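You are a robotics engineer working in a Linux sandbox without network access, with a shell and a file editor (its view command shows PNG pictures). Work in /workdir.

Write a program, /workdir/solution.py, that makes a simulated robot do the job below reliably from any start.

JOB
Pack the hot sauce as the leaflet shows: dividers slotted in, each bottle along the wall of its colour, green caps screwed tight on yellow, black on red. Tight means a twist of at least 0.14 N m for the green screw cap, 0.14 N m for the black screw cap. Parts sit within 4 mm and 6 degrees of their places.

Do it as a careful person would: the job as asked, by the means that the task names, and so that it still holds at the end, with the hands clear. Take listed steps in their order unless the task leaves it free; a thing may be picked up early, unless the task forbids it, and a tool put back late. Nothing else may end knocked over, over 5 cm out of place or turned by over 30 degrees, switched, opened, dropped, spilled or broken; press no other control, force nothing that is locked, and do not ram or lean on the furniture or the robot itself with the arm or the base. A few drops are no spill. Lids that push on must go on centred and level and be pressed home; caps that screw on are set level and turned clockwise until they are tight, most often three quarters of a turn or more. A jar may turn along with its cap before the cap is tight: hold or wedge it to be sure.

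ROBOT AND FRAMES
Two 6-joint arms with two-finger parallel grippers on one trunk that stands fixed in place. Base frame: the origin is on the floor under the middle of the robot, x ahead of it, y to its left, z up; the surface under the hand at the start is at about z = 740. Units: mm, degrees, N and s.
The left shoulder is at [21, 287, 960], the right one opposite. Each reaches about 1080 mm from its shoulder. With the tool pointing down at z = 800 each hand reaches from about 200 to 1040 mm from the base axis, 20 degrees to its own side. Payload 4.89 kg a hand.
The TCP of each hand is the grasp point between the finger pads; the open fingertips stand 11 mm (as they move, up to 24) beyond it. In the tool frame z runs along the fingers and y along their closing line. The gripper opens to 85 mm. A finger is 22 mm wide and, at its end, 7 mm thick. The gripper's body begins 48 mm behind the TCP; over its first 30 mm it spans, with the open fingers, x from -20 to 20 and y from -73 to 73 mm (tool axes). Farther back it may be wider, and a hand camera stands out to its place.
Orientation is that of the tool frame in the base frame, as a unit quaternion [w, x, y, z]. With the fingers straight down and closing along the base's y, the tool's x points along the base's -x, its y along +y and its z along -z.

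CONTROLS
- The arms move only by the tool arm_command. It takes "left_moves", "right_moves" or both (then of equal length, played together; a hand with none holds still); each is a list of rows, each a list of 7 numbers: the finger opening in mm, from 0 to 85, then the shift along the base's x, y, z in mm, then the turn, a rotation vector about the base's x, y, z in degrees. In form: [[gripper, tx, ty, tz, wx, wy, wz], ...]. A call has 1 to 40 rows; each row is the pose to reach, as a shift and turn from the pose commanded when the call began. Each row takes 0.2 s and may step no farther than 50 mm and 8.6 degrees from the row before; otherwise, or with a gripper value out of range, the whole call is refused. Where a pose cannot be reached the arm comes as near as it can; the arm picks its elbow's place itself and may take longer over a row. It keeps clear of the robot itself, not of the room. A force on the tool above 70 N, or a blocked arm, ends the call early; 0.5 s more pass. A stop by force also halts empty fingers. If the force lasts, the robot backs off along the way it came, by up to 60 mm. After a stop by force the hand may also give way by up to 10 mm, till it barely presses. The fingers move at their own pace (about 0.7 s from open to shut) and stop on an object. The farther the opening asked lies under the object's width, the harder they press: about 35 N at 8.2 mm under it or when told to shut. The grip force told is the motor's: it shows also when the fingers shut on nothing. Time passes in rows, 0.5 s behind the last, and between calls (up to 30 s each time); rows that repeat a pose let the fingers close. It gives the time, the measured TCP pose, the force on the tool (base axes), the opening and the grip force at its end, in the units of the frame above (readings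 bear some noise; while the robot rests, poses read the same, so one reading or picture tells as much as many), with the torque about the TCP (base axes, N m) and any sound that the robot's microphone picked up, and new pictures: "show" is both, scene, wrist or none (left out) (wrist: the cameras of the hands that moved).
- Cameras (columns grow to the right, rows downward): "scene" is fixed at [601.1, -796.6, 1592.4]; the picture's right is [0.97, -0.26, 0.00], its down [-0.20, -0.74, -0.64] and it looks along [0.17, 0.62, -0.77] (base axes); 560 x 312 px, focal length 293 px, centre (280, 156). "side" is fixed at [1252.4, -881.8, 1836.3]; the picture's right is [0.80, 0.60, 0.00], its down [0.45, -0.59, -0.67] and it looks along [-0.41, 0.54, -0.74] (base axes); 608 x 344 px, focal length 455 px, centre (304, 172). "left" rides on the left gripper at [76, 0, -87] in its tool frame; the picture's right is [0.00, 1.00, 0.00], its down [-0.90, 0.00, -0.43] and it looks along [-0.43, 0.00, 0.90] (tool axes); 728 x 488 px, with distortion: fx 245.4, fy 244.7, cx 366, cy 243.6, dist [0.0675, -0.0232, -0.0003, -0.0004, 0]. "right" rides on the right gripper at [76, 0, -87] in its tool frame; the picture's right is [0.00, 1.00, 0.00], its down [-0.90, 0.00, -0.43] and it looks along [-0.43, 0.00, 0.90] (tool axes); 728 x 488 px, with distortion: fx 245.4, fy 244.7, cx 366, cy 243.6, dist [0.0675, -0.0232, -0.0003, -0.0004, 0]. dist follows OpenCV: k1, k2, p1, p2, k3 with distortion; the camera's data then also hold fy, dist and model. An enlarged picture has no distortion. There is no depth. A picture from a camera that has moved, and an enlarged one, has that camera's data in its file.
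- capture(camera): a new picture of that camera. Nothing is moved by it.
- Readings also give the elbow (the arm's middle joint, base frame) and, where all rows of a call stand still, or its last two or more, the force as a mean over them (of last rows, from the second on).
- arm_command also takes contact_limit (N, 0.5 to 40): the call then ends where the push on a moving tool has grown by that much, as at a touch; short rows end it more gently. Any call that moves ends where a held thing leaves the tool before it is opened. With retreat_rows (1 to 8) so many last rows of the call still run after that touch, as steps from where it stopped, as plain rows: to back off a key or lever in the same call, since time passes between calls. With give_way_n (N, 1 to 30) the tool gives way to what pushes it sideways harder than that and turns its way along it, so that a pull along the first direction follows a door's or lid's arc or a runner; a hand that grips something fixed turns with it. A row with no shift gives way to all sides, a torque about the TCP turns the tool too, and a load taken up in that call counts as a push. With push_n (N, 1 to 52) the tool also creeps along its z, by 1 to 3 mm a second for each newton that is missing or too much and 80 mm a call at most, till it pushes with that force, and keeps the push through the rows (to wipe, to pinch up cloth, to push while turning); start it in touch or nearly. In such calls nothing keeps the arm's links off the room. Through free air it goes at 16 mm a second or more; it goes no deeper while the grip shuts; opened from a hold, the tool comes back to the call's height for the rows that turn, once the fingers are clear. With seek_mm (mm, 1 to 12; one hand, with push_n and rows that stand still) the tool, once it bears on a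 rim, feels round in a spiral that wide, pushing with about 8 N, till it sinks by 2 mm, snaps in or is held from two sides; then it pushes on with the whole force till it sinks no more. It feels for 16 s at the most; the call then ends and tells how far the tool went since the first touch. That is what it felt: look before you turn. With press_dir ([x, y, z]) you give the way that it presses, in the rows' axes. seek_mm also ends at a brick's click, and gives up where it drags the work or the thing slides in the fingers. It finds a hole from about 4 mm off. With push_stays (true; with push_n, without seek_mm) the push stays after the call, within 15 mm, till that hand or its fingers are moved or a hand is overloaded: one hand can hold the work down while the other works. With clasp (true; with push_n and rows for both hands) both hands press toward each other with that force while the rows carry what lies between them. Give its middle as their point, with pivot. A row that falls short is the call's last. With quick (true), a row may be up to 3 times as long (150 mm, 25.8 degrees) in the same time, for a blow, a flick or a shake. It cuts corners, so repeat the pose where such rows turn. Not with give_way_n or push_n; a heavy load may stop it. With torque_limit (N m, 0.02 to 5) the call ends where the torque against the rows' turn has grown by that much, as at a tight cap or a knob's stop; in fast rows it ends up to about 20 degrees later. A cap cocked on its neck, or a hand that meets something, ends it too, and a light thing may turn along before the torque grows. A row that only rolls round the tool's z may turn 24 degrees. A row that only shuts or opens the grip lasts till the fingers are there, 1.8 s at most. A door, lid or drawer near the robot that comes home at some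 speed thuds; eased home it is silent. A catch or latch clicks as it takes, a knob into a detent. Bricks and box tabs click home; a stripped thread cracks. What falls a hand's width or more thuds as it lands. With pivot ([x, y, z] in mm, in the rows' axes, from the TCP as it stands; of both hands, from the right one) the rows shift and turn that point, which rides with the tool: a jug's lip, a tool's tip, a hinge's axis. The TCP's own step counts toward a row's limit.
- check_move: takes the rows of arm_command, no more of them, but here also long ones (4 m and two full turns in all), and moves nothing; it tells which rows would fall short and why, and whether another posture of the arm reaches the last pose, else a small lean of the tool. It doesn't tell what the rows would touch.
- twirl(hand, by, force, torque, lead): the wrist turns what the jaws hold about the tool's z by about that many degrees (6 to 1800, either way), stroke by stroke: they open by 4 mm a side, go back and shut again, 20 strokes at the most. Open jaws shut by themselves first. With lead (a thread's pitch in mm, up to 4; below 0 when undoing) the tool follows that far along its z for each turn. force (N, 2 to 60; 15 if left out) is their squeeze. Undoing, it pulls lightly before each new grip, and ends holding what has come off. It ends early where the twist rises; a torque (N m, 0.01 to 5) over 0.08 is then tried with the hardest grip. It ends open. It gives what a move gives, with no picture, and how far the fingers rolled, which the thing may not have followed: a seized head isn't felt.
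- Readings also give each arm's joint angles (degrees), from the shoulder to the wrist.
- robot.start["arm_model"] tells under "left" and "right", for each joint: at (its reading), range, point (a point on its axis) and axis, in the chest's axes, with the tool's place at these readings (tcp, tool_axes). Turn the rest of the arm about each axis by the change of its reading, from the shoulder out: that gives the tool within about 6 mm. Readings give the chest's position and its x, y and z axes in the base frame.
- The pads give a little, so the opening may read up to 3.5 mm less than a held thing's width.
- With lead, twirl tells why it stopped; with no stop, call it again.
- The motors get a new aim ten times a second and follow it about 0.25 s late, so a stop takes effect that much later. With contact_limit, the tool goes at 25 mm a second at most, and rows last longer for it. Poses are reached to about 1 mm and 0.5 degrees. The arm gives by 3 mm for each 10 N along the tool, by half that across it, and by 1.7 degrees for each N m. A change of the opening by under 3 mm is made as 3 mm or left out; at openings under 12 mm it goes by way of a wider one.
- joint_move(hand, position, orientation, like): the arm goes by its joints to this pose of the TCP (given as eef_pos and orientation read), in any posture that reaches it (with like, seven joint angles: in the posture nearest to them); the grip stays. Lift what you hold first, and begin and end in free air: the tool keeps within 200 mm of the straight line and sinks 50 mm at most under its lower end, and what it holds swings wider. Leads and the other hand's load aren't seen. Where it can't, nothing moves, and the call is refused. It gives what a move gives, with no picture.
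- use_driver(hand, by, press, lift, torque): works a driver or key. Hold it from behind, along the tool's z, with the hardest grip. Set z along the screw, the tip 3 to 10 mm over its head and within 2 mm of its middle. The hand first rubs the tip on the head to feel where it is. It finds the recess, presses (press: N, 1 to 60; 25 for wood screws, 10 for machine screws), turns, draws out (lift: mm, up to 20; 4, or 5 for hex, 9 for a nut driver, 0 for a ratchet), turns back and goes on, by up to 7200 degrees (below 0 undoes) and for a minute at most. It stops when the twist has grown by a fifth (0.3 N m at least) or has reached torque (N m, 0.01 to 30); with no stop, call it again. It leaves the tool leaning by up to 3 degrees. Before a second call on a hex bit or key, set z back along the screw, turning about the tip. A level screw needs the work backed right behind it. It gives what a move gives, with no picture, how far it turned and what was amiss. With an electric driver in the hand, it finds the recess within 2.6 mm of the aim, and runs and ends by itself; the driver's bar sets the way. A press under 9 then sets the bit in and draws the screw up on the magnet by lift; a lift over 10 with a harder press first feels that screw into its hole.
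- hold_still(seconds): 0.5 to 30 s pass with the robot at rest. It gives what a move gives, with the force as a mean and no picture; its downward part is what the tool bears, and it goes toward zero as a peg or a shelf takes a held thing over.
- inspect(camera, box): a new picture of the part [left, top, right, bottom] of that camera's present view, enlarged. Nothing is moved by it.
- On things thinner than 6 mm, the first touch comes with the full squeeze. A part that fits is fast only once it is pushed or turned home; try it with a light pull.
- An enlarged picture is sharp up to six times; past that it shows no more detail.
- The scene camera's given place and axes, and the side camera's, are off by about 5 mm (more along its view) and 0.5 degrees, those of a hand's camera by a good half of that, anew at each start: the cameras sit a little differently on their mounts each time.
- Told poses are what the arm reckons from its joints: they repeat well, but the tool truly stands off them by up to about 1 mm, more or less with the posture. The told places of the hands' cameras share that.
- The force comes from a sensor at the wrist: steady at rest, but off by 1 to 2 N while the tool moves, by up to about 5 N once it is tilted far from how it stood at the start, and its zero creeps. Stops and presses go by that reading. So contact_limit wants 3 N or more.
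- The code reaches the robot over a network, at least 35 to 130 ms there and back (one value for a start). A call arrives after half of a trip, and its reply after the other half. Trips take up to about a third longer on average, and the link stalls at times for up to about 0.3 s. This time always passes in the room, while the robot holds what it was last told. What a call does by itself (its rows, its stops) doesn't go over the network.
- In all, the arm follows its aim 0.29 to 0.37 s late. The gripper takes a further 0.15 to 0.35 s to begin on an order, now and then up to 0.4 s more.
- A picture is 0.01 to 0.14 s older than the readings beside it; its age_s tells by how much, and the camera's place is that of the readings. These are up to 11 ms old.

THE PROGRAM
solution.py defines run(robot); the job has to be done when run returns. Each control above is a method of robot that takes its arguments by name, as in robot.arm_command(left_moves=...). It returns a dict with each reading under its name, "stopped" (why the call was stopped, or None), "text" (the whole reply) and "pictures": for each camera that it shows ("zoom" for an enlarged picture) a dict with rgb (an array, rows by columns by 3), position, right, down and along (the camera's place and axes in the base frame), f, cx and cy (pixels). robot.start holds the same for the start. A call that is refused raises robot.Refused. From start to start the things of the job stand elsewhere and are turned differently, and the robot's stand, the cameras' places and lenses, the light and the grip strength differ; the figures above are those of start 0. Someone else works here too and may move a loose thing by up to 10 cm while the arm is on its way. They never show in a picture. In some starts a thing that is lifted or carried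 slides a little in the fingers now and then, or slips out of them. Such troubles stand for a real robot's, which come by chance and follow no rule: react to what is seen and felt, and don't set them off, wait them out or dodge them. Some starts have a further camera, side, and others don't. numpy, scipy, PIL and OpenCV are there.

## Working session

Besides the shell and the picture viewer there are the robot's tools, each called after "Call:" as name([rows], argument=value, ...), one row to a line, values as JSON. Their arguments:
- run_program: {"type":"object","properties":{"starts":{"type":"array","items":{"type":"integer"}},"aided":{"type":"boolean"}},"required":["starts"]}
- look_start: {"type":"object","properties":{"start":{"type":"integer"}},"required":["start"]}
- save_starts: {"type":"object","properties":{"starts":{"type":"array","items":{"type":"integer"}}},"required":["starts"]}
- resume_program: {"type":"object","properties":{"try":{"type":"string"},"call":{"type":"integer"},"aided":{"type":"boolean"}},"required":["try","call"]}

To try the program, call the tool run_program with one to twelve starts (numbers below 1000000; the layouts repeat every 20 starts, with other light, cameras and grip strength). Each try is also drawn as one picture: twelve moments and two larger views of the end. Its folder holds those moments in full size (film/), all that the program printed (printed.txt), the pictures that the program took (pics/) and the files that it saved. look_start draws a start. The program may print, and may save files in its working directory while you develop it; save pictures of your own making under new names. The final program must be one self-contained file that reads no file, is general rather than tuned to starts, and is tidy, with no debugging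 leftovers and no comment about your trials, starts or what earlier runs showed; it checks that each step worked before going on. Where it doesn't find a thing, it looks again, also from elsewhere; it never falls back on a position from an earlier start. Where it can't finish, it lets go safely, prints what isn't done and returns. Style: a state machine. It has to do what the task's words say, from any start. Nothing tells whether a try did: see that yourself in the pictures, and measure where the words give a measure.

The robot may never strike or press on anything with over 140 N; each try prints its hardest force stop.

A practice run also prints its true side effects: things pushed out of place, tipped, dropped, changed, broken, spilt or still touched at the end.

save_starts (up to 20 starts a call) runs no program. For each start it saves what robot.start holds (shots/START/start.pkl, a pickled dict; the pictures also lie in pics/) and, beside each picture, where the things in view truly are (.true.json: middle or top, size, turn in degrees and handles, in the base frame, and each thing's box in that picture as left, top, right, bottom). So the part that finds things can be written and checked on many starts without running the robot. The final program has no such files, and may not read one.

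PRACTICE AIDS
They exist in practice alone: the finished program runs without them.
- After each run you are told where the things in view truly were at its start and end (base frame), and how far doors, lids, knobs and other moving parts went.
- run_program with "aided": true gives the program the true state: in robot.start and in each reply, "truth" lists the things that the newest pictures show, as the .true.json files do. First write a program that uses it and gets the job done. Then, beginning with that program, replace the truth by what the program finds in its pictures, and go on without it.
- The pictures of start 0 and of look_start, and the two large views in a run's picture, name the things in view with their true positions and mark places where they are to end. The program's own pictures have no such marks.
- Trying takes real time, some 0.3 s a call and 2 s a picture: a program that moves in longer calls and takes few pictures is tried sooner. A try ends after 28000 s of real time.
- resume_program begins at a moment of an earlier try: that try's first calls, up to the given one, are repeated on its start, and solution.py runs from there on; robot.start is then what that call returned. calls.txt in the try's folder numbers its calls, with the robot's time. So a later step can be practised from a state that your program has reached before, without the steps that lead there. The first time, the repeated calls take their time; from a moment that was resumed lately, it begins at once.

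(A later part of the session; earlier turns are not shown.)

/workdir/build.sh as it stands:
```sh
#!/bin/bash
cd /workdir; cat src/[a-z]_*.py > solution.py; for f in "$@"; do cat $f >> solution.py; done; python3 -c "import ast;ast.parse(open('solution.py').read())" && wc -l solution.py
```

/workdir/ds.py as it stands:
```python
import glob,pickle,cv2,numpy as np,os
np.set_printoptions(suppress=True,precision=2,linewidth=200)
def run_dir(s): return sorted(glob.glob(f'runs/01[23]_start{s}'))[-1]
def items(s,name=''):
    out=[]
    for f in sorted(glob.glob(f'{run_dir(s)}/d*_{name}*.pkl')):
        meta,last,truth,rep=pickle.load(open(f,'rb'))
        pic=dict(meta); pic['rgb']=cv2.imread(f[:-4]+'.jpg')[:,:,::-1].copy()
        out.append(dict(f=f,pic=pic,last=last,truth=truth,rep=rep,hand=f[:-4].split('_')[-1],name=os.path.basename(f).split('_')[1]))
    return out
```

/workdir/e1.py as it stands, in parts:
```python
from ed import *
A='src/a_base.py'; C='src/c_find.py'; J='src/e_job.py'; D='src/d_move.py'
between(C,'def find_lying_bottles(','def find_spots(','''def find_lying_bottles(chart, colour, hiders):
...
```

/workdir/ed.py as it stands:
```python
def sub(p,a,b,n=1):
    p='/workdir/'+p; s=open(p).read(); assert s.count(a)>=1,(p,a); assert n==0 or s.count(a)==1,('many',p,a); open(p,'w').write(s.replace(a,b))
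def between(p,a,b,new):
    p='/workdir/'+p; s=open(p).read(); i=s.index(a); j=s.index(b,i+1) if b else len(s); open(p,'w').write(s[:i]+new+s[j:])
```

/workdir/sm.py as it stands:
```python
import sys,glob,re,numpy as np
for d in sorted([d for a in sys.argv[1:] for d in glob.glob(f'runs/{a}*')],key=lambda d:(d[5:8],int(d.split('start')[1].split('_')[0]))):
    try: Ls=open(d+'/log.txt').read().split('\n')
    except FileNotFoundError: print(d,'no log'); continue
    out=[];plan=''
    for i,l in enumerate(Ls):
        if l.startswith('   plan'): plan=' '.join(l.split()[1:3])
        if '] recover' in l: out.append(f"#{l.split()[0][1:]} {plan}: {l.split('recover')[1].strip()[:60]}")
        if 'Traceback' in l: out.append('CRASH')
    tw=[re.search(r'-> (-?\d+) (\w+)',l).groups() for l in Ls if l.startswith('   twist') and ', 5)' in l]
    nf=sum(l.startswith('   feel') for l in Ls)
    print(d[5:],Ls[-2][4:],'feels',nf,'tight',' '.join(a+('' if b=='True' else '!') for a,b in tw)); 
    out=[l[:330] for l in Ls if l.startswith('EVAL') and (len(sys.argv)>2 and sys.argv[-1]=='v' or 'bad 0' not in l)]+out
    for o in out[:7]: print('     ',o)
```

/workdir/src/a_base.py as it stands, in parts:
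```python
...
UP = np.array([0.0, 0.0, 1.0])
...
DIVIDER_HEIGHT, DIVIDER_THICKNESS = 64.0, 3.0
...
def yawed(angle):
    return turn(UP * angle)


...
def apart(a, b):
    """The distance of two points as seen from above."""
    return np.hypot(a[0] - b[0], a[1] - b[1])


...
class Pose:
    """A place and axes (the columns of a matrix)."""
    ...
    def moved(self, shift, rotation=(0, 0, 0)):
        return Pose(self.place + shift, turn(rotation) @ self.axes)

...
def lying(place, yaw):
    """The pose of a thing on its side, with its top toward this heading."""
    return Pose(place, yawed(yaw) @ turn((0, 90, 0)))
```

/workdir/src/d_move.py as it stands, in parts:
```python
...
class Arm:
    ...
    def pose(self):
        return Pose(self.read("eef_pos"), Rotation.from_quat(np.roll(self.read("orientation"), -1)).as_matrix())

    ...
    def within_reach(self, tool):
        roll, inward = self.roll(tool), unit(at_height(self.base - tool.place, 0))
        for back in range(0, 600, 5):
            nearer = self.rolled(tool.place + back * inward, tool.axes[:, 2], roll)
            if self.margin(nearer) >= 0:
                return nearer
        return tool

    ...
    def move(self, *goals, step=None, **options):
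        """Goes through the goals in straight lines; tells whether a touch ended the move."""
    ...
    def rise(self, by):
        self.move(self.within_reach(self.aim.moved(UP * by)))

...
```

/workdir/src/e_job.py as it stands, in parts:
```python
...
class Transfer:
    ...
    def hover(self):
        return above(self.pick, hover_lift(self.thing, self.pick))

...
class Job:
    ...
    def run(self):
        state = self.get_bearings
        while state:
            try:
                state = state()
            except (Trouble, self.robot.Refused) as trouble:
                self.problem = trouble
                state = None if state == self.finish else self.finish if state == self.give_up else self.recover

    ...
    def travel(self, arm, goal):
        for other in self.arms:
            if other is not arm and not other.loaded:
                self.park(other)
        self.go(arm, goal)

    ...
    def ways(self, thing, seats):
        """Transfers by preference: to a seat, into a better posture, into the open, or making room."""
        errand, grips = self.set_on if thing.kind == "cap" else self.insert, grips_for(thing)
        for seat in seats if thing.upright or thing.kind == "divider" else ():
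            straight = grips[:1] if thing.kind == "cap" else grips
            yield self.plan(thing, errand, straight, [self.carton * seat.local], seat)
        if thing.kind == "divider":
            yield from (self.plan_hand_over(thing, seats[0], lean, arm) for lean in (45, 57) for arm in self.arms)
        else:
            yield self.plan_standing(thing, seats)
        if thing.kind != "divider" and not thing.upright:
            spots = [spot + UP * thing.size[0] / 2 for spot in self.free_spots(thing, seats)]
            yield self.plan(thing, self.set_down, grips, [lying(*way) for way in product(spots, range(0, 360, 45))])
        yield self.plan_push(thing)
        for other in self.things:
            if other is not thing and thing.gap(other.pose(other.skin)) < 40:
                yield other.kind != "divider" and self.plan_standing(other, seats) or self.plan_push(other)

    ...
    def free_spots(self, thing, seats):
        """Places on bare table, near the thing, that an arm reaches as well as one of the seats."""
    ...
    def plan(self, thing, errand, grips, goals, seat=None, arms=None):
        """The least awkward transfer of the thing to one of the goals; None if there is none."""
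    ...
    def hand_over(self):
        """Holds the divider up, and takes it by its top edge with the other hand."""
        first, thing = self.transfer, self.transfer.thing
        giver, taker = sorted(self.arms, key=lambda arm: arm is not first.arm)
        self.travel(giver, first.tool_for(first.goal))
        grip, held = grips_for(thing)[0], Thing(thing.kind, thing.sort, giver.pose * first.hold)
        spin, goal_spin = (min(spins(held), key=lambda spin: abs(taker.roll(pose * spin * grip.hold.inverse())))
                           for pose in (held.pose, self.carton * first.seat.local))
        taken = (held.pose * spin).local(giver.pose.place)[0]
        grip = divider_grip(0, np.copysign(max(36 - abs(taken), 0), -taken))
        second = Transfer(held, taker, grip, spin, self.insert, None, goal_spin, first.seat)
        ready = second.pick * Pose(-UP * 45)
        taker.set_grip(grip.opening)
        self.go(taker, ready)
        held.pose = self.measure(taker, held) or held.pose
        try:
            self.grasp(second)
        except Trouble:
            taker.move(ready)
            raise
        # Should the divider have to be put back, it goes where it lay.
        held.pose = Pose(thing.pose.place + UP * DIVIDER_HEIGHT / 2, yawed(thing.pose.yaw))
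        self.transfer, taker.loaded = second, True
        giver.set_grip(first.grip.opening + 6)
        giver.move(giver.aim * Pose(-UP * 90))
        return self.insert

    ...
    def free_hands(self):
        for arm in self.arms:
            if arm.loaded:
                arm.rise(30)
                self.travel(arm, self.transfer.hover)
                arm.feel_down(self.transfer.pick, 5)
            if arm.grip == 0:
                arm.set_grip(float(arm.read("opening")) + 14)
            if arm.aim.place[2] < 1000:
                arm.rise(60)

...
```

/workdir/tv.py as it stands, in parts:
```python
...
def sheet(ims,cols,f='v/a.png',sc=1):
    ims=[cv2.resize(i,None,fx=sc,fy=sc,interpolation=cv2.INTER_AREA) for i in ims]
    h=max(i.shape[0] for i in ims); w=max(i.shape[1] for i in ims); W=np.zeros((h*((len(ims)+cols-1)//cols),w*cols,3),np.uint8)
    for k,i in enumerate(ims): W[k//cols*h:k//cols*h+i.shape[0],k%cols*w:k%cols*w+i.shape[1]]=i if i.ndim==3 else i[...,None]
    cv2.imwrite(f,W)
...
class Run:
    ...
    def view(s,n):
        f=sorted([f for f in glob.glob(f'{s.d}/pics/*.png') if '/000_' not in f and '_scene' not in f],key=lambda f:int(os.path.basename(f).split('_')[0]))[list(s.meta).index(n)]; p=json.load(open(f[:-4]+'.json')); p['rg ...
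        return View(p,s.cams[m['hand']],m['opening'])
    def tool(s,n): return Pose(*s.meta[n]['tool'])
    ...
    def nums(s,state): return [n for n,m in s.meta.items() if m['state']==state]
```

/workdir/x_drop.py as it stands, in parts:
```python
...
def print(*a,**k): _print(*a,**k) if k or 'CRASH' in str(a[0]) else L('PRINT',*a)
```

```bash
cd /workdir && cat > e2.py <<'E'
from ed import *
f='src/e_job.py'
sub(f,'''            spots = [spot + UP * thing.size[0] / 2 for spot in self.free_spots(thing, seats)]
            yield self.plan(thing, self.set_down, grips, [lying(*way) for way in product(spots, range(0, 360, 45))])
''','''            spots = [spot for spot in self.free_spots(thing, seats) if apart(spot, thing.pose.place) > 60]
            spots = [spot + UP * thing.size[0] / 2 for spot in sorted(spots, key=itemgetter(0))[:4]]
            yield self.plan(thing, self.set_down, grips, [lying(*way) for way in product(spots, range(0, 360, 45))])
''')
sub(f,'''        # Should the divider have to be put back, it goes where it lay.
        held.pose = Pose(thing.pose.place + UP * DIVIDER_HEIGHT / 2, yawed(thing.pose.yaw))
''','''        # Should the divider have to be put back, it goes onto bare table.
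        spot = (self.free_spots(thing, [first.seat]) + [thing.pose.place])[0]
        held.pose = Pose(spot + UP * DIVIDER_HEIGHT / 2, yawed(thing.pose.yaw))
''')
sub(f,'''                arm.rise(30)
                self.travel(arm, self.transfer.hover)
''','''                arm.rise(70)
                self.travel(arm, arm.within_reach(self.transfer.hover.moved(UP * 70)))
                arm.move(self.transfer.hover)
''')
sub(f,'''            except (Trouble, self.robot.Refused) as trouble:''','''            except (Trouble, self.robot.Refused, ValueError, cv2.error) as trouble:''')
E
python3 e2.py && ./build.sh dev_tail.py
```

```text
1826 solution.py
```

Call:
run_program(starts=[40,41,42,43,44,47,48,49,50,51], aided=true)

```text
start 40: the program ran to its end; ended at 734 s after 378 calls; force stops 0; side effects: none; picture: runs/038_start40/film.png
truly, at the start (base frame, mm): sauce carton middle [729.0, -67.0, 777.0], turned -143.0 degrees; long divider middle [857.0, 250.0, 776.0], turned -90.0 degrees; short divider middle [815.0, 250.0, 776.0], turned -90.0 degrees; short divider middle [773.0, 250.0, 776.0], turned -90.0 degrees; yellow sauce bottle middle [604.0, -472.0, 810.0], turned -11.0 degrees; yellow sauce bottle middle [681.0, -263.0, 810.0], turned 41.0 degrees; yellow sauce bottle middle [568.0, -271.0, 810.0], turned -158.0 degrees; red sauce bottle middle [875.0, -340.0, 810.0], turned -100.0 degrees; red sauce bottle middle [887.0, -50.0, 810.0], turned -71.0 degrees; red sauce bottle middle [858.0, -467.0, 810.0], turned -93.0 degrees; green screw cap middle [616.0, 167.0, 748.0], turned -174.0 degrees; green screw cap middle [523.0, -184.0, 748.0], turned -161.0 degrees; green screw cap middle [674.0, 270.0, 748.0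], turned 42.0 degrees; black screw cap middle [787.0, 125.0, 748.0], turned -169.0 degrees; black screw cap middle [812.0, -567.0, 748.0], turned 11.0 degrees; black screw cap middle [616.0, 98.0, 748.0], turned -119.0 degrees
truly, at the end (base frame, mm): sauce carton middle [732.0, -65.0, 777.0], turned -144.0 degrees; long divider middle [732.0, -65.0, 779.0], turned 36.0 degrees; short divider middle [753.0, -50.0, 779.0], turned -54.0 degrees; short divider middle [712.0, -81.0, 779.0], turned -54.0 degrees; yellow sauce bottle middle [676.0, -73.0, 817.0], turned 4.0 degrees; yellow sauce bottle middle [758.0, -16.0, 817.0], turned 43.0 degrees; yellow sauce bottle middle [717.0, -42.0, 817.0], turned -170.0 degrees; red sauce bottle middle [788.0, -56.0, 817.0], turned -96.0 degrees; red sauce bottle middle [707.0, -114.0, 817.0], turned -99.0 degrees; red sauce bottle middle [747.0, -84.0, 817.0], turned -79.0 degrees; green screw cap middle [676.0, -73.0, 882.0], turned 141.0 degrees; green screw cap middle [758.0, -16.0, 882.0], turned 176.0 degrees; green screw cap middle [717.0, -42.0, 882.0], turned -28.0 degrees; black screw cap middle [747.0, -84.0, 882.0], turned -140.0 degrees; black screw cap middle [788.0, -56.0, 882.0], turned 12.0 degrees; black screw cap middle [707.0, -114.0, 882.0], turned -163.0 degrees
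The hot sauce is packed.

start 41: the program ran to its end; ended at 785 s after 410 calls; force stops 0; side effects: none; picture: runs/038_start41/film.png
truly, at the start (base frame, mm): sauce carton middle [680.0, -54.0, 777.0], turned -98.0 degrees; long divider middle [757.0, 300.0, 776.0], turned -90.0 degrees; short divider middle [715.0, 300.0, 776.0], turned -90.0 degrees; short divider middle [673.0, 300.0, 776.0], turned -90.0 degrees; yellow sauce bottle middle [761.0, -420.0, 810.0], turned -45.0 degrees; yellow sauce bottle middle [451.0, -190.0, 810.0], turned -172.0 degrees; yellow sauce bottle middle [789.0, -203.0, 810.0], turned 4.0 degrees; red sauce bottle middle [893.0, -288.0, 810.0], turned -126.0 degrees; red sauce bottle middle [534.0, -230.0, 810.0], turned 50.0 degrees; red sauce bottle middle [789.0, -308.0, 810.0], turned 128.0 degrees; green screw cap middle [454.0, 51.0, 748.0], turned -88.0 degrees; green screw cap middle [681.0, -507.0, 748.0], turned 58.0 degrees; green screw cap middle [513.0, 153.0, 748.0], turned 160.0 degrees; black screw cap middle [604.0, 271.0, 748.0], turned -107.0 degrees; black screw cap middle [699.0, -221.0, 748.0], turned -90.0 degrees; black screw cap middle [548.0, 267.0, 748.0], turned -96.0 degrees
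truly, at the end (base frame, mm): sauce carton middle [682.0, -49.0, 777.0], turned -99.0 degrees; long divider middle [683.0, -50.0, 779.0], turned 81.0 degrees; short divider middle [686.0, -25.0, 779.0], turned 171.0 degrees; short divider middle [678.0, -74.0, 779.0], turned 171.0 degrees; yellow sauce bottle middle [648.0, -94.0, 817.0], turned -43.0 degrees; yellow sauce bottle middle [657.0, -44.0, 817.0], turned 168.0 degrees; yellow sauce bottle middle [665.0, 3.0, 817.0], turned 6.0 degrees; red sauce bottle middle [699.0, -103.0, 817.0], turned -137.0 degrees; red sauce bottle middle [716.0, -4.0, 817.0], turned 55.0 degrees; red sauce bottle middle [706.0, -52.0, 817.0], turned 122.0 degrees; green screw cap middle [648.0, -94.0, 882.0], turned -146.0 degrees; green screw cap middle [665.0, 3.0, 882.0], turned 65.0 degrees; green screw cap middle [657.0, -44.0, 882.0], turned 110.0 degrees; black screw cap middle [706.0, -52.0, 882.0], turned -170.0 degrees; black screw cap middle [716.0, -4.0, 882.0], turned -139.0 degrees; black screw cap middle [699.0, -103.0, 882.0], turned -169.0 degrees
Trouble: the black cap is not where it was
The hot sauce is packed.

start 42: the program ran to its end; ended at 1176 s after 634 calls; force stops 0; side effects: sauce cap0 on the floor; picture: runs/038_start42/film.png
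truly, at the start (base frame, mm): sauce carton middle [663.0, 5.0, 777.0], turned -106.0 degrees; long divider middle [807.0, 300.0, 776.0], turned -90.0 degrees; short divider middle [765.0, 300.0, 776.0], turned -90.0 degrees; short divider middle [723.0, 300.0, 776.0], turned -90.0 degrees; yellow sauce bottle middle [740.0, -266.0, 810.0], turned -159.0 degrees; yellow sauce bottle middle [532.0, -225.0, 810.0], turned -152.0 degrees; yellow sauce bottle middle [803.0, -508.0, 810.0], turned -30.0 degrees; red sauce bottle middle [829.0, -240.0, 810.0], turned -111.0 degrees; red sauce bottle middle [836.0, -125.0, 810.0], turned 41.0 degrees; red sauce bottle middle [573.0, -354.0, 810.0], turned 159.0 degrees; green screw cap middle [632.0, 368.0, 748.0], turned 55.0 degrees; green screw cap middle [660.0, -227.0, 748.0], turned 109.0 degrees; green screw cap middle [863.0, 138.0, 748.0], turned -180.0 degrees; black screw cap middle [590.0, 253.0, 748.0], turned -4.0 degrees; black screw cap middle [526.0, -127.0, 748.0], turned -135.0 degrees; black screw cap middle [587.0, 180.0, 748.0], turned 112.0 degrees
truly, at the end (base frame, mm): sauce carton middle [666.0, 8.0, 777.0], turned -106.0 degrees; long divider middle [667.0, 8.0, 779.0], turned 74.0 degrees; short divider middle [674.0, 32.0, 779.0], turned 164.0 degrees; short divider middle [660.0, -17.0, 779.0], turned 164.0 degrees; yellow sauce bottle middle [642.0, 15.0, 817.0], turned -131.0 degrees; yellow sauce bottle middle [656.0, 64.0, 817.0], turned -154.0 degrees; yellow sauce bottle middle [627.0, -32.0, 817.0], turned 8.0 degrees; red sauce bottle middle [690.0, 1.0, 817.0], turned -109.0 degrees; red sauce bottle middle [704.0, 49.0, 817.0], turned 40.0 degrees; red sauce bottle middle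 [677.0, -47.0, 817.0], turned 150.0 degrees; green screw cap middle [207.0, 330.0, 8.0], turned -19.0 degrees; green screw cap middle [656.0, 64.0, 882.0], turned 96.0 degrees; green screw cap middle [627.0, -32.0, 882.0], turned 135.0 degrees; black screw cap middle [690.0, 1.0, 882.0], turned -64.0 degrees; black screw cap middle [704.0, 49.0, 882.0], turned -148.0 degrees; black screw cap middle [677.0, -47.0, 882.0], turned 51.0 degrees
Trouble: the part slipped out of the fingers
Trouble: the part slipped out of the fingers
Trouble: no green cap is within reach
Trouble: no green cap is within reach
Trouble: no green cap is within reach
Trouble: no green cap is within reach
Trouble: no green cap is within reach
Trouble: no green cap is within reach
Trouble: no green cap is within reach
Trouble: no green cap is within reach
Trouble: no green cap is within reach
Trouble: no green cap is within reach
Trouble: no green cap is within reach
Not done: green cap (no green cap is within reach).

start 43: the program ran to its end; ended at 1296 s after 685 calls; force stops 0; side effects: none; picture: runs/038_start43/film.png
truly, at the start (base frame, mm): sauce carton middle [722.0, 25.0, 777.0], turned 87.0 degrees; long divider middle [807.0, 250.0, 776.0], turned -90.0 degrees; short divider middle [765.0, 250.0, 776.0], turned -90.0 degrees; short divider middle [723.0, 250.0, 776.0], turned -90.0 degrees; yellow sauce bottle middle [608.0, -221.0, 810.0], turned 57.0 degrees; yellow sauce bottle middle [773.0, -403.0, 810.0], turned -55.0 degrees; yellow sauce bottle middle [851.0, -73.0, 810.0], turned 108.0 degrees; red sauce bottle middle [686.0, -492.0, 810.0], turned 27.0 degrees; red sauce bottle middle [519.0, -97.0, 810.0], turned 24.0 degrees; red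 sauce bottle middle [769.0, -262.0, 810.0], turned 63.0 degrees; green screw cap middle [641.0, 213.0, 748.0], turned 118.0 degrees; green screw cap middle [500.0, -344.0, 748.0], turned 93.0 degrees; green screw cap middle [565.0, 167.0, 748.0], turned 148.0 degrees; black screw cap middle [844.0, 50.0, 748.0], turned -109.0 degrees; black screw cap middle [546.0, 35.0, 748.0], turned -122.0 degrees; black screw cap middle [590.0, 315.0, 748.0], turned 170.0 degrees
truly, at the end (base frame, mm): sauce carton middle [722.0, 25.0, 777.0], turned 87.0 degrees; long divider middle [721.0, 35.0, 783.0], turned -76.0 degrees; short divider middle [765.0, 250.0, 776.0], turned -90.0 degrees; short divider middle [723.0, 250.0, 776.0], turned -90.0 degrees; yellow sauce bottle middle [608.0, -221.0, 810.0], turned 57.0 degrees; yellow sauce bottle middle [773.0, -403.0, 810.0], turned -55.0 degrees; yellow sauce bottle middle [851.0, -73.0, 810.0], turned 108.0 degrees; red sauce bottle middle [686.0, -492.0, 810.0], turned 27.0 degrees; red sauce bottle middle [519.0, -97.0, 810.0], turned 24.0 degrees; red sauce bottle middle [769.0, -262.0, 810.0], turned 63.0 degrees; green screw cap middle [641.0, 213.0, 748.0], turned 118.0 degrees; green screw cap middle [500.0, -344.0, 748.0], turned 93.0 degrees; green screw cap middle [565.0, 167.0, 748.0], turned 148.0 degrees; black screw cap middle [844.0, 50.0, 748.0], turned -109.0 degrees; black screw cap middle [546.0, 35.0, 748.0], turned -122.0 degrees; black screw cap middle [590.0, 315.0, 748.0], turned 170.0 degrees
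Trouble: the part slipped out of the fingers
Trouble: no long divider is within reach
Trouble: no long divider is within reach
Trouble: no long divider is within reach
Trouble: no long divider is within reach
Trouble: no long divider is within reach
Trouble: no long divider is within reach
Trouble: the long divider is getting no nearer to its place
Trouble: no long divider is within reach
Trouble: no long divider is within reach
Trouble: no long divider is within reach
Trouble: no long divider is within reach
Trouble: no long divider is within reach
Not done: long divider, short divider, short divider, red bottle, red bottle, red bottle, yellow bottle, yellow bottle, yellow bottle, black cap, black cap, black cap, green cap, green cap, green cap (no long divider is within reach).

start 44: the program ran to its end; ended at 1153 s after 596 calls; force stops 0; side effects: none; picture: runs/038_start44/film.png
truly, at the start (base frame, mm): sauce carton middle [702.0, 37.0, 777.0], turned 0.0 degrees; long divider middle [807.0, 350.0, 776.0], turned -90.0 degrees; short divider middle [765.0, 350.0, 776.0], turned -90.0 degrees; short divider middle [723.0, 350.0, 776.0], turned -90.0 degrees; yellow sauce bottle middle [832.0, -105.0, 810.0], turned -164.0 degrees; yellow sauce bottle middle [638.0, -151.0, 810.0], turned 108.0 degrees; yellow sauce bottle middle [719.0, -156.0, 810.0], turned -66.0 degrees; red sauce bottle middle [552.0, -238.0, 810.0], turned -76.0 degrees; red sauce bottle middle [563.0, 145.0, 810.0], turned -99.0 degrees; red sauce bottle middle [804.0, -223.0, 810.0], turned -173.0 degrees; green screw cap middle [599.0, 331.0, 748.0], turned 103.0 degrees; green screw cap middle [520.0, -136.0, 748.0], turned -145.0 degrees; green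 screw cap middle [832.0, 161.0, 748.0], turned -41.0 degrees; black screw cap middle [767.0, 212.0, 748.0], turned 119.0 degrees; black screw cap middle [519.0, 38.0, 748.0], turned 13.0 degrees; black screw cap middle [546.0, 405.0, 748.0], turned -75.0 degrees
truly, at the end (base frame, mm): sauce carton middle [705.0, 38.0, 777.0], turned -2.0 degrees; long divider middle [706.0, 38.0, 779.0], turned 178.0 degrees; short divider middle [731.0, 38.0, 779.0], turned 88.0 degrees; short divider middle [680.0, 39.0, 779.0], turned 89.0 degrees; yellow sauce bottle middle [655.0, 14.0, 817.0], turned -176.0 degrees; yellow sauce bottle middle [703.0, 13.0, 817.0], turned 100.0 degrees; yellow sauce bottle middle [754.0, 11.0, 817.0], turned -81.0 degrees; red sauce bottle middle [704.0, 63.0, 817.0], turned -64.0 degrees; red sauce bottle middle [756.0, 64.0, 817.0], turned -103.0 degrees; red sauce bottle middle [656.0, 65.0, 817.0], turned -161.0 degrees; green screw cap middle [703.0, 13.0, 882.0], turned 43.0 degrees; green screw cap middle [754.0, 11.0, 882.0], turned -180.0 degrees; green screw cap middle [655.0, 14.0, 882.0], turned 41.0 degrees; black screw cap middle [656.0, 65.0, 882.0], turned 148.0 degrees; black screw cap middle [756.0, 64.0, 882.0], turned 9.0 degrees; black screw cap middle [704.0, 63.0, 882.0], turned -146.0 degrees
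Trouble: the part slipped out of the fingers
Trouble: the green cap is not where it was
Trouble: there is no clear way for the hand
Trouble: there is no clear way for the hand
Trouble: there is no clear way for the hand
Trouble: there is no clear way for the hand
Trouble: there is no clear way for the hand
Trouble: there is no clear way for the hand
Trouble: the green cap is getting no nearer to its place
The hot sauce is packed.

start 47: the program ran to its end; ended at 722 s after 374 calls; force stops 0; side effects: none; picture: runs/038_start47/film.png
truly, at the start (base frame, mm): sauce carton middle [716.0, 70.0, 777.0], turned -113.0 degrees; long divider middle [807.0, 350.0, 776.0], turned -90.0 degrees; short divider middle [765.0, 350.0, 776.0], turned -90.0 degrees; short divider middle [723.0, 350.0, 776.0], turned -90.0 degrees; yellow sauce bottle middle [500.0, -131.0, 810.0], turned 5.0 degrees; yellow sauce bottle middle [624.0, -362.0, 810.0], turned 161.0 degrees; yellow sauce bottle middle [804.0, -402.0, 810.0], turned -84.0 degrees; red sauce bottle middle [720.0, -150.0, 810.0], turned 129.0 degrees; red sauce bottle middle [541.0, -57.0, 810.0], turned 90.0 degrees; red sauce bottle middle [625.0, -146.0, 810.0], turned 161.0 degrees; green screw cap middle [612.0, 374.0, 748.0], turned -76.0 degrees; green screw cap middle [551.0, -272.0, 748.0], turned 3.0 degrees; green screw cap middle [845.0, 227.0, 748.0], turned -83.0 degrees; black screw cap middle [508.0, 421.0, 748.0], turned -89.0 degrees; black screw cap middle [535.0, 130.0, 748.0], turned -96.0 degrees; black screw cap middle [542.0, 46.0, 748.0], turned -107.0 degrees
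truly, at the end (base frame, mm): sauce carton middle [718.0, 73.0, 777.0], turned -115.0 degrees; long divider middle [718.0, 72.0, 779.0], turned -115.0 degrees; short divider middle [728.0, 96.0, 779.0], turned 156.0 degrees; short divider middle [708.0, 49.0, 779.0], turned 155.0 degrees; yellow sauce bottle middle [716.0, 128.0, 817.0], turned 4.0 degrees; yellow sauce bottle middle [694.0, 85.0, 817.0], turned 173.0 degrees; yellow sauce bottle middle [674.0, 39.0, 817.0], turned -79.0 degrees; red sauce bottle middle [741.0, 64.0, 817.0], turned 106.0 degrees; red sauce bottle middle [762.0, 108.0, 817.0], turned 92.0 degrees; red sauce bottle middle [719.0, 18.0, 817.0], turned 142.0 degrees; green screw cap middle [694.0, 85.0, 882.0], turned -144.0 degrees; green screw cap middle [716.0, 128.0, 882.0], turned 4.0 degrees; green screw cap middle [674.0, 39.0, 882.0], turned -116.0 degrees; black screw cap middle [741.0, 64.0, 882.0], turned -161.0 degrees; black screw cap middle [719.0, 18.0, 882.0], turned -139.0 degrees; black screw cap middle [762.0, 108.0, 882.0], turned -121.0 degrees
The hot sauce is packed.

start 48: the program ran to its end; ended at 723 s after 387 calls; force stops 0; side effects: none; picture: runs/038_start48/film.png
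truly, at the start (base frame, mm): sauce carton middle [687.0, -175.0, 777.0], turned -40.0 degrees; long divider middle [807.0, 250.0, 776.0], turned -90.0 degrees; short divider middle [765.0, 250.0, 776.0], turned -90.0 degrees; short divider middle [723.0, 250.0, 776.0], turned -90.0 degrees; yellow sauce bottle middle [515.0, -422.0, 810.0], turned -16.0 degrees; yellow sauce bottle middle [778.0, -405.0, 810.0], turned -180.0 degrees; yellow sauce bottle middle [770.0, -511.0, 810.0], turned 27.0 degrees; red sauce bottle middle [522.0, -292.0, 810.0], turned 69.0 degrees; red sauce bottle middle [536.0, -8.0, 810.0], turned 152.0 degrees; red sauce bottle middle [970.0, -451.0, 810.0], turned 152.0 degrees; green screw cap middle [656.0, 175.0, 748.0], turned -107.0 degrees; green screw cap middle [737.0, -347.0, 748.0], turned -79.0 degrees; green screw cap middle [576.0, 117.0, 748.0], turned 127.0 degrees; black screw cap middle [510.0, 215.0, 748.0], turned -125.0 degrees; black screw cap middle [523.0, -91.0, 748.0], turned -5.0 degrees; black screw cap middle [632.0, 116.0, 748.0], turned 93.0 degrees
truly, at the end (base frame, mm): sauce carton middle [687.0, -173.0, 777.0], turned -40.0 degrees; long divider middle [686.0, -172.0, 779.0], turned -40.0 degrees; short divider middle [667.0, -156.0, 779.0], turned 50.0 degrees; short divider middle [706.0, -189.0, 779.0], turned 50.0 degrees; yellow sauce bottle middle [708.0, -223.0, 817.0], turned -12.0 degrees; yellow sauce bottle middle [632.0, -160.0, 817.0], turned -173.0 degrees; yellow sauce bottle middle [668.0, -191.0, 817.0], turned 25.0 degrees; red sauce bottle middle [741.0, -186.0, 817.0], turned 62.0 degrees; red sauce bottle middle [702.0, -153.0, 817.0], turned 110.0 degrees; red sauce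 bottle middle [664.0, -121.0, 817.0], turned 163.0 degrees; green screw cap middle [668.0, -191.0, 882.0], turned -161.0 degrees; green screw cap middle [632.0, -160.0, 882.0], turned -74.0 degrees; green screw cap middle [708.0, -223.0, 882.0], turned 79.0 degrees; black screw cap middle [664.0, -121.0, 882.0], turned -175.0 degrees; black screw cap middle [741.0, -186.0, 882.0], turned -27.0 degrees; black screw cap middle [702.0, -153.0, 882.0], turned 47.0 degrees
The hot sauce is packed.

start 49: the program ran to its end; ended at 747 s after 377 calls; force stops 0; side effects: none; picture: runs/038_start49/film.png
truly, at the start (base frame, mm): sauce carton middle [584.0, -37.0, 777.0], turned -91.0 degrees; long divider middle [707.0, 300.0, 776.0], turned -90.0 degrees; short divider middle [665.0, 300.0, 776.0], turned -90.0 degrees; short divider middle [623.0, 300.0, 776.0], turned -90.0 degrees; yellow sauce bottle middle [551.0, -294.0, 810.0], turned 19.0 degrees; yellow sauce bottle middle [640.0, -310.0, 810.0], turned 26.0 degrees; yellow sauce bottle middle [746.0, -195.0, 810.0], turned -67.0 degrees; red sauce bottle middle [720.0, -2.0, 810.0], turned 77.0 degrees; red sauce bottle middle [591.0, -204.0, 810.0], turned 14.0 degrees; red sauce bottle middle [664.0, -392.0, 810.0], turned 176.0 degrees; green screw cap middle [558.0, 323.0, 748.0], turned -31.0 degrees; green screw cap middle [659.0, -525.0, 748.0], turned -168.0 degrees; green screw cap middle [404.0, 45.0, 748.0], turned 55.0 degrees; black screw cap middle [533.0, 405.0, 748.0], turned -54.0 degrees; black screw cap middle [433.0, -234.0, 748.0], turned 131.0 degrees; black screw cap middle [434.0, -46.0, 748.0], turned -3.0 degrees
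truly, at the end (base frame, mm): sauce carton middle [588.0, -31.0, 777.0], turned -92.0 degrees; long divider middle [588.0, -31.0, 779.0], turned 88.0 degrees; short divider middle [589.0, -6.0, 779.0], turned 178.0 degrees; short divider middle [587.0, -56.0, 779.0], turned 178.0 degrees; yellow sauce bottle middle [561.0, -29.0, 817.0], turned 12.0 degrees; yellow sauce bottle middle [559.0, -79.0, 817.0], turned 20.0 degrees; yellow sauce bottle middle [565.0, 19.0, 817.0], turned -80.0 degrees; red sauce bottle middle [611.0, -81.0, 817.0], turned 43.0 degrees; red sauce bottle middle [616.0, 19.0, 817.0], turned 16.0 degrees; red sauce bottle middle [612.0, -30.0, 817.0], turned -157.0 degrees; green screw cap middle [561.0, -29.0, 882.0], turned -110.0 degrees; green screw cap middle [565.0, 19.0, 882.0], turned -161.0 degrees; green screw cap middle [559.0, -79.0, 882.0], turned 1.0 degrees; black screw cap middle [611.0, -81.0, 882.0], turned -129.0 degrees; black screw cap middle [612.0, -30.0, 882.0], turned 111.0 degrees; black screw cap middle [616.0, 19.0, 882.0], turned -30.0 degrees
The hot sauce is packed.

start 50: the program ran to its end; ended at 771 s after 387 calls; force stops 0; side effects: none; picture: runs/038_start50/film.png
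truly, at the start (base frame, mm): sauce carton middle [642.0, 134.0, 777.0], turned -130.0 degrees; long divider middle [707.0, 350.0, 776.0], turned -90.0 degrees; short divider middle [665.0, 350.0, 776.0], turned -90.0 degrees; short divider middle [623.0, 350.0, 776.0], turned -90.0 degrees; yellow sauce bottle middle [441.0, 48.0, 810.0], turned -143.0 degrees; yellow sauce bottle middle [622.0, -174.0, 810.0], turned 143.0 degrees; yellow sauce bottle middle [546.0, -111.0, 810.0], turned 74.0 degrees; red sauce bottle middle [497.0, -267.0, 810.0], turned 154.0 degrees; red sauce bottle middle [713.0, -393.0, 810.0], turned 3.0 degrees; red sauce bottle middle [625.0, -303.0, 810.0], turned -173.0 degrees; green screw cap middle [472.0, 269.0, 748.0], turned 39.0 degrees; green screw cap middle [395.0, -141.0, 748.0], turned -51.0 degrees; green screw cap middle [530.0, 300.0, 748.0], turned 109.0 degrees; black screw cap middle [438.0, 370.0, 748.0], turned -59.0 degrees; black screw cap middle [455.0, -128.0, 748.0], turned -43.0 degrees; black screw cap middle [817.0, 272.0, 748.0], turned 76.0 degrees
truly, at the end (base frame, mm): sauce carton middle [645.0, 136.0, 777.0], turned -131.0 degrees; long divider middle [645.0, 136.0, 779.0], turned -131.0 degrees; short divider middle [661.0, 154.0, 779.0], turned 139.0 degrees; short divider middle [628.0, 116.0, 779.0], turned 139.0 degrees; yellow sauce bottle middle [660.0, 189.0, 817.0], turned -139.0 degrees; yellow sauce bottle middle [590.0, 114.0, 817.0], turned 140.0 degrees; yellow sauce bottle middle [625.0, 152.0, 817.0], turned 68.0 degrees; red sauce bottle middle [698.0, 155.0, 817.0], turned 167.0 degrees; red sauce bottle middle [630.0, 82.0, 817.0], turned 31.0 degrees; red sauce bottle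 middle [663.0, 120.0, 817.0], turned -161.0 degrees; green screw cap middle [660.0, 189.0, 882.0], turned 2.0 degrees; green screw cap middle [625.0, 152.0, 882.0], turned -63.0 degrees; green screw cap middle [590.0, 114.0, 882.0], turned 57.0 degrees; black screw cap middle [663.0, 120.0, 882.0], turned -123.0 degrees; black screw cap middle [698.0, 155.0, 882.0], turned -61.0 degrees; black screw cap middle [630.0, 82.0, 882.0], turned 69.0 degrees
The hot sauce is packed.

start 51: the program ran to its end; ended at 861 s after 430 calls; force stops 0; side effects: none; picture: runs/038_start51/film.png
truly, at the start (base frame, mm): sauce carton middle [799.0, -50.0, 777.0], turned 164.0 degrees; long divider middle [857.0, 200.0, 776.0], turned -90.0 degrees; short divider middle [815.0, 200.0, 776.0], turned -90.0 degrees; short divider middle [773.0, 200.0, 776.0], turned -90.0 degrees; yellow sauce bottle middle [638.0, -339.0, 810.0], turned 137.0 degrees; yellow sauce bottle middle [586.0, -243.0, 810.0], turned 34.0 degrees; yellow sauce bottle middle [886.0, -351.0, 810.0], turned -113.0 degrees; red sauce bottle middle [982.0, -459.0, 810.0], turned 179.0 degrees; red sauce bottle middle [685.0, -437.0, 810.0], turned 167.0 degrees; red sauce bottle middle [548.0, -403.0, 810.0], turned 127.0 degrees; green screw cap middle [627.0, 55.0, 748.0], turned -88.0 degrees; green screw cap middle [571.0, -477.0, 748.0], turned 112.0 degrees; green screw cap middle [643.0, 282.0, 748.0], turned -108.0 degrees; black screw cap middle [572.0, 71.0, 748.0], turned -91.0 degrees; black screw cap middle [907.0, -170.0, 748.0], turned 174.0 degrees; black screw cap middle [973.0, 150.0, 748.0], turned 160.0 degrees
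truly, at the end (base frame, mm): sauce carton middle [799.0, -49.0, 777.0], turned 162.0 degrees; long divider middle [800.0, -49.0, 779.0], turned -18.0 degrees; short divider middle [823.0, -57.0, 779.0], turned -108.0 degrees; short divider middle [776.0, -41.0, 779.0], turned -108.0 degrees; yellow sauce bottle middle [806.0, -24.0, 817.0], turned 117.0 degrees; yellow sauce bottle middle [855.0, -40.0, 817.0], turned 19.0 degrees; yellow sauce bottle middle [760.0, -10.0, 817.0], turned -125.0 degrees; red sauce bottle middle [744.0, -57.0, 817.0], turned 174.0 degrees; red sauce bottle middle [839.0, -89.0, 817.0], turned 172.0 degrees; red sauce bottle middle [793.0, -72.0, 817.0], turned 99.0 degrees; green screw cap middle [855.0, -40.0, 882.0], turned -137.0 degrees; green screw cap middle [760.0, -10.0, 882.0], turned 119.0 degrees; green screw cap middle [806.0, -24.0, 882.0], turned -169.0 degrees; black screw cap middle [839.0, -89.0, 882.0], turned -138.0 degrees; black screw cap middle [744.0, -57.0, 882.0], turned 154.0 degrees; black screw cap middle [793.0, -72.0, 882.0], turned 81.0 degrees
Trouble: the left arm was held up
The hot sauce is packed.
```

```bash
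cd /workdir && python3 sm.py 038 | cut -c1-150 | grep -v "^      #.*no green cap\|^      #.*no long"; echo; grep -B14 -A3 "recover the part" runs/038_start42/log.txt | grep -v "pic \|choose\|approach" | cut -c1-150; grep -B8 -A1 "recover the part" runs/038_start43/log.txt | cut -c1-150; grep -B9 "held up" runs/038_start51/log.txt | cut -c1-150 | head -12
```

```text
038_start40 calls 377 t 733.7 pics 81 feels 39 tight 31 29 42 33 28 39
038_start41 calls 409 t 785.0 pics 94 feels 39 tight 26 42 45 41 34 34
      #235 black cap: the black cap is not where it was
038_start42 calls 633 t 1176.3 pics 196 feels 38 tight 52 33 33 48 28
      EVAL bad 1 -0.3,1.0,0.0|0.2,1.1,0.0|0.2,1.1,0.0|1.1,-0.3,0.0|0.1,-0.5,0.0|-1.2,0.2,0.0|-0.1,0.5,0.0|-0.1,0.5,0.0|-1.8,-1.0,0.0|1.1,-0.3,0.0|0.1,
      #186 yellow bottle: the part slipped out of the fingers
      #386 green cap: the part slipped out of the fingers
038_start43 calls 684 t 1296.0 pics 322 feels 1 tight 
      EVAL bad 15 9.9,1.5,4.0 t92|250.2,10.8,-3.0|199.2,10.8,-3.0|-81.5,170.8,-7.0|-132.5,170.8,-7.0|-183.5,170.8,-7.0|-40.1,-108.5,-7.0|-91.1,-108.5,
      #56 long divider: the part slipped out of the fingers
038_start44 calls 595 t 1152.5 pics 166 feels 42 tight 25 17 38 40 38 32
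      #172 yellow bottle: the part slipped out of the fingers
      #324 green cap: the green cap is not where it was
      #346 green cap: there is no clear way for the hand
      #366 green cap: there is no clear way for the hand
      #386 green cap: there is no clear way for the hand
      #406 green cap: there is no clear way for the hand
      #426 green cap: there is no clear way for the hand
038_start47 calls 373 t 721.9 pics 81 feels 39 tight 35 31 38 40 33 39
038_start48 calls 386 t 722.9 pics 82 feels 40 tight 130! 65 25 32 22 20 29
038_start49 calls 376 t 746.7 pics 81 feels 39 tight 27 25 27 26 46 41
038_start50 calls 386 t 771.3 pics 81 feels 42 tight 22 36 52 33 30 32
038_start51 calls 429 t 861.1 pics 92 feels 43 tight 43 39 49 60 56 34
      #291 black cap: the left arm was held up

[177 t329 p46 cpu23] check_seat 
   measure yellow bottle 1.0 (array([0.2, 0.7, 0. ]), 'err [ 1.4 -0.1  0. ] yaw -50.0 ttilt 0')
   in sight yellow bottle True
   plan yellow bottle [ 805.7 -510.5  810. ] right lean 0 roll 2 -> insert [ 51.  -25.5  40. ]
   measure yellow bottle 1.0 (array([-1.9,  1.9,  0. ]), 'err [ 0.8 -0.6  0. ] yaw 30.0 ttilt 0')
[181 t335 p48 cpu24] take 
   feel False at [ 802.6 -509.3  887.4] above goal -0.3
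   held 21.6 26 [1.6 1.1 0.4]
[185 t342 p48 cpu24] insert 
   heard ['heard: thud']
[186 t345 p48 cpu24] recover the part slipped out of the fingers
[189 t349 p48 cpu24] survey 
[209 t377 p56 cpu32] find_dividers 
   carton [664.4   4.7 777. ] -105.7 things ['yellow bottle [ 744. -392.  810.] 0', 'green cap [864. 138. 748.] 0', 'green cap [ 660. -228.  748.] 0',
--
   carton 0.86 err [ 0.3 -0.1  0. ] yaw -0.1 ttilt 0
[377 t728 p84 cpu35] check_seat 
   in sight green cap True
   plan green cap [632.5 367.5 748.5] left lean 0 roll 7 -> set_on [  0.  -25.5 105. ]
   measure green cap 0.98 (array([-0.8,  0.8,  0. ]), 'err [-0.3  0.3  0.5] yaw -55.0 ttilt 0')
[381 t734 p86 cpu35] take 
   feel False at [632.  369.  765.8] above goal -0.7
   held 29.6 26 [-0.6 -0.6 -0.4]
[385 t740 p86 cpu35] set_on 
   heard ['heard: thud']
[386 t743 p86 cpu36] recover the part slipped out of the fingers
   heard ['heard: thud, thud']
[388 t746 p86 cpu36] survey 
[407 t770 p94 cpu43] find_dividers 
   plan long divider [806.6 250.2 775.7] left lean 0 roll -87 -> insert [0. 0. 2.]
[48 t96 p21 cpu17] approach 
   pic 51 left [806. 250. 846.]
   measure long divider 1.0 (array([-0.1, -0.3,  0. ]), 'err [-0.4 -0.1 -0.3] yaw 0.1 ttilt 0')
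[51 t102 p22 cpu17] take 
   feel False at [806.3 250.3 811.4] above goal -0.3
   held 2.9 34 [ 0.1 -0.2  0.5]
[55 t109 p22 cpu17] insert 
[56 t112 p22 cpu17] recover the part slipped out of the fingers
[58 t115 p22 cpu17] survey 
   inhand 0.83 [-0.9  0.  -0.4] err [ 0.4 -0.   0.1] yaw 5.1 ttilt 0
   pic 279 left [779. -62. 950.]
   feel True at [789.4 -75.2 904.2] above goal 7.6
[281 t544 p65 cpu40] screw 
   twist (320, 20) {'push_n': 10, 'torque_limit': 0.12} -> 320 False z 901.3 F [ 0.9 -0.4  8.4] Tz 0.020
   feel False at [788.9 -75.1 900.1] above goal 0.0
   held 29.7 21 [0.1 0.4 0. ]
   twist (200, 20) {'push_n': 10, 'torque_limit': 0.08} -> 200 False z 898.5 F [ 1.3 -0.5  8.8] Tz 0.020
[290 t569 p65 cpu40] tighten 
[291 t570 p65 cpu40] recover the left arm was held up
```

```bash
cd /workdir && grep "plan \|fallen \[\|examined\|pushed\|recover\|feel" runs/038_start43/log.txt | cut -c1-170 | sed -n 3,24p; cat > t45.py <<'E'
from tv import *
R=Run('038_start43'); ns=R.nums('find_fallen_dividers'); print(ns[:14])
ims=[np.ascontiguousarray(R.view(n).raw[:,:,::-1]) for n in ns[:12] if apart(R.tool(n).place,(722,25))<260][:4]
sheet(ims,4,sc=0.5)
E
python3 t45.py
```

```text
[56 t112 p22 cpu17] recover the part slipped out of the fingers
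   fallen [('long divider', array([720.,  35., 783.]), 93, 'err [-0.5 -0.2 -0.3] yaw 0.3 ttilt 92')]
[110 t212 p47 cpu30] recover no long divider is within reach
   fallen [('long divider', array([721.,  35., 783.]), 91, 'err [ 0.   0.  -0.3] yaw 0.5 ttilt 92')]
[162 t311 p72 cpu42] recover no long divider is within reach
   fallen [('long divider', array([721.,  35., 783.]), 92, 'err [-0.1 -0.  -0.4] yaw 0.2 ttilt 92')]
[214 t410 p97 cpu54] recover no long divider is within reach
   fallen [('long divider', array([721.,  35., 782.]), 91, 'err [ 0.1 -0.1 -0.6] yaw 0.4 ttilt 92')]
[266 t506 p122 cpu67] recover no long divider is within reach
   fallen [('long divider', array([721.,  35., 783.]), 92, 'err [-0.   0.1 -0.2] yaw 0.3 ttilt 92')]
[318 t602 p147 cpu78] recover no long divider is within reach
   fallen [('long divider', array([721.,  35., 783.]), 92, 'err [-0.2  0.  -0.3] yaw 0.3 ttilt 92')]
[370 t700 p172 cpu91] recover no long divider is within reach
   fallen [('long divider', array([721.,  35., 783.]), 92, 'err [ 0.1 -0.  -0.3] yaw 0.3 ttilt 92')]
[422 t798 p197 cpu102] recover the long divider is getting no nearer to its place
   fallen [('long divider', array([721.,  35., 783.]), 92, 'err [-0.1 -0.1 -0.4] yaw 0.3 ttilt 92')]
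[474 t897 p222 cpu114] recover no long divider is within reach
   fallen [('long divider', array([721.,  35., 783.]), 92, 'err [-0.1 -0.1 -0.3] yaw 0.3 ttilt 92')]
[526 t994 p247 cpu127] recover no long divider is within reach
   fallen [('long divider', array([720.,  35., 783.]), 93, 'err [-0.5  0.  -0.4] yaw 0.3 ttilt 92')]
[578 t1091 p272 cpu139] recover no long divider is within reach
   fallen [('long divider', array([721.,  35., 783.]), 91, 'err [ 0.2 -0.1 -0.2] yaw 0.5 ttilt 92')]
[96, 98, 100, 102, 104, 106, 108, 110, 148, 150, 152, 154, 156, 158]
```

View /workdir/v/a.png

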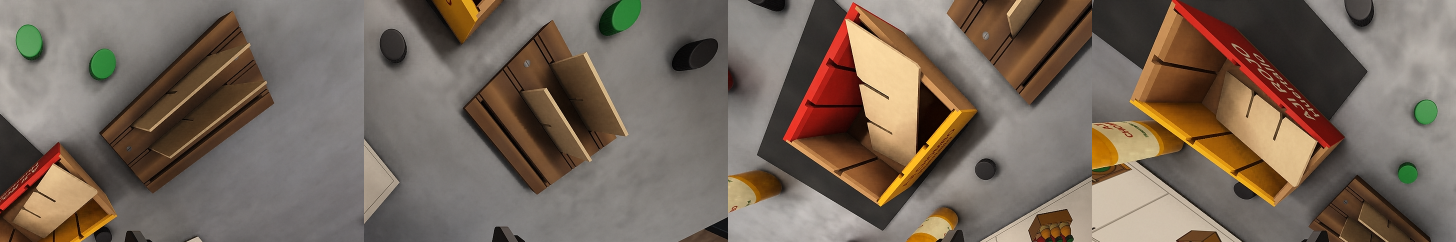

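```bash
cd /workdir && awk '/^\[324 /{f=1} f' runs/038_start44/log.txt | grep -v "pic \|PRINT\|choose" | cut -c1-230 | sed -n 1,13p; echo ...; awk '/^\[446 /{f=1} f' runs/038_start44/log.txt | grep "plan\|recover\|examined\|things" | cut -c1-170 | head -12; grep -B7 "^\[324 " runs/038_start44/log.txt | grep -v "pic " | cut -c1-150
```

```text
[324 t614 p80 cpu38] recover the green cap is not where it was
[325 t616 p80 cpu38] survey 
[344 t642 p88 cpu44] find_dividers 
   carton [705.8  38.  777. ] -1.3 things ['green cap [ 520. -136.  748.] 0', 'green cap [818.  65. 748.] 0', 'green cap [598. 330. 748.] 0']
[344 t642 p88 cpu44] look_into_carton 
   plan green cap [818.   65.  748.5] left lean 15 roll -152 -> set_down (array([830. , 170. , 748.5]), 0)
[344 t642 p88 cpu47] approach 
[346 t656 p88 cpu50] recover there is no clear way for the hand
[346 t656 p88 cpu50] survey 
[364 t682 p96 cpu57] find_dividers 
   carton [705.2  38.  777. ] -1.3 things ['green cap [ 520. -136.  748.] 0', 'green cap [818.  65. 748.] 0', 'green cap [598. 330. 748.] 0']
[364 t682 p96 cpu57] look_into_carton 
   plan green cap [818.   65.  748.5] left lean 15 roll -152 -> set_down (array([830. , 170. , 748.5]), 0)
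...
[446 t860 p128 cpu117] recover there is no clear way for the hand
   carton [705.6  38.1 777. ] -1.3 things ['green cap [ 520. -136.  748.] 0', 'green cap [818.  65. 748.] 0', 'green cap [598. 330. 748.] 0']
[464 t887 p136 cpu124] recover the green cap is getting no nearer to its place
   carton [705.4  37.9 777. ] -1.4 things ['green cap [ 520. -136.  748.] 0', 'green cap [818.  65. 748.] 0', 'green cap [598. 328. 748.] 0']
   plan green cap [ 520.  -135.5  748.5] right lean 0 roll -2 -> set_on [ 51.  -25.5 105. ]
   plan green cap [598.  328.  748.5] left lean 0 roll -5 -> set_on [  0.  -25.5 105. ]
   plan green cap [818.   65.  748.5] left lean 15 roll -152 -> set_down (array([830. , 170. , 748.5]), 0)
   plan green cap [830.  170.  748.5] left lean 0 roll 8 -> set_on [-51.  -25.5 105. ]
   measure green cap 0.0 None
[316 t599 p76 cpu37] examine 
[324 t614 p80 cpu38] recover the green cap is not where it was
```

```bash
cd /workdir && cat t24.py | head -40; sed -n 1,200p runs/038_start44/calls.txt | tail -0; grep -n "^34[3-7]" runs/038_start44/calls.txt | cut -c1-200
```

```text
from tv import *
exec(src('d_move.py','e_job.py'))
import pickle
def mkjob(name,g0):
    R=Run(name); s=int(name.split('start')[1])%20
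    class Rb:
        start=pickle.load(open(f'shots/{s}/start.pkl','rb'))
        def capture(camera): return Rb.start
    j=Job(Rb); ns=R.nums('survey'); g=[n for n in ns if n>=g0][:8]; V=[R.view(n) for n in g]; j.carton=R.carton(g[0])
    T=[t for n in g for t in R.meta[n]['truth']]
    for se in j.seats: se.filled=any(se.kind in t['name'] and np.linalg.norm(j.carton(se.local.place)-t['centre'])<8 for t in T)
    j.board=find_board([R.view(n) for n in R.nums('get_bearings')[:8]]); j.take_stock(V); return j
if __name__=='__main__':
  for name,g0 in (('021_start5',173),('021_start8',177),('022_start13',179),('022_start17',249),('022_start18',220)):
    j=mkjob(name,g0); th=[t for t in j.things if not t.upright]; j.things=[t for t in j.things if t.kind=='cap' or str(t)!=str(th[0])]+th
    t0=time.time()
    try: j.choose(); t=j.transfer; print(name,len(th),t.thing.pose.place.round(),t.arm.name,t.grip.lean,'bank %.2f'%t.pick.axes[2,1],'gap %.0f'%Clearance(t.arm,j.obstacles(t.thing),60)(t.pick),t.goal.place.round(),round(t.goal.tilt),'%.1fs'%(time.time()-t0))
    except Trouble as e: print(name,len(th),e,'%.1fs'%(time.time()-t0))
343:343 642.3 s arm_command
344:344 642.4 s capture
345:345 652.5 s arm_command
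346:346 655.7 s arm_command
347:347 660.6 s arm_command
```

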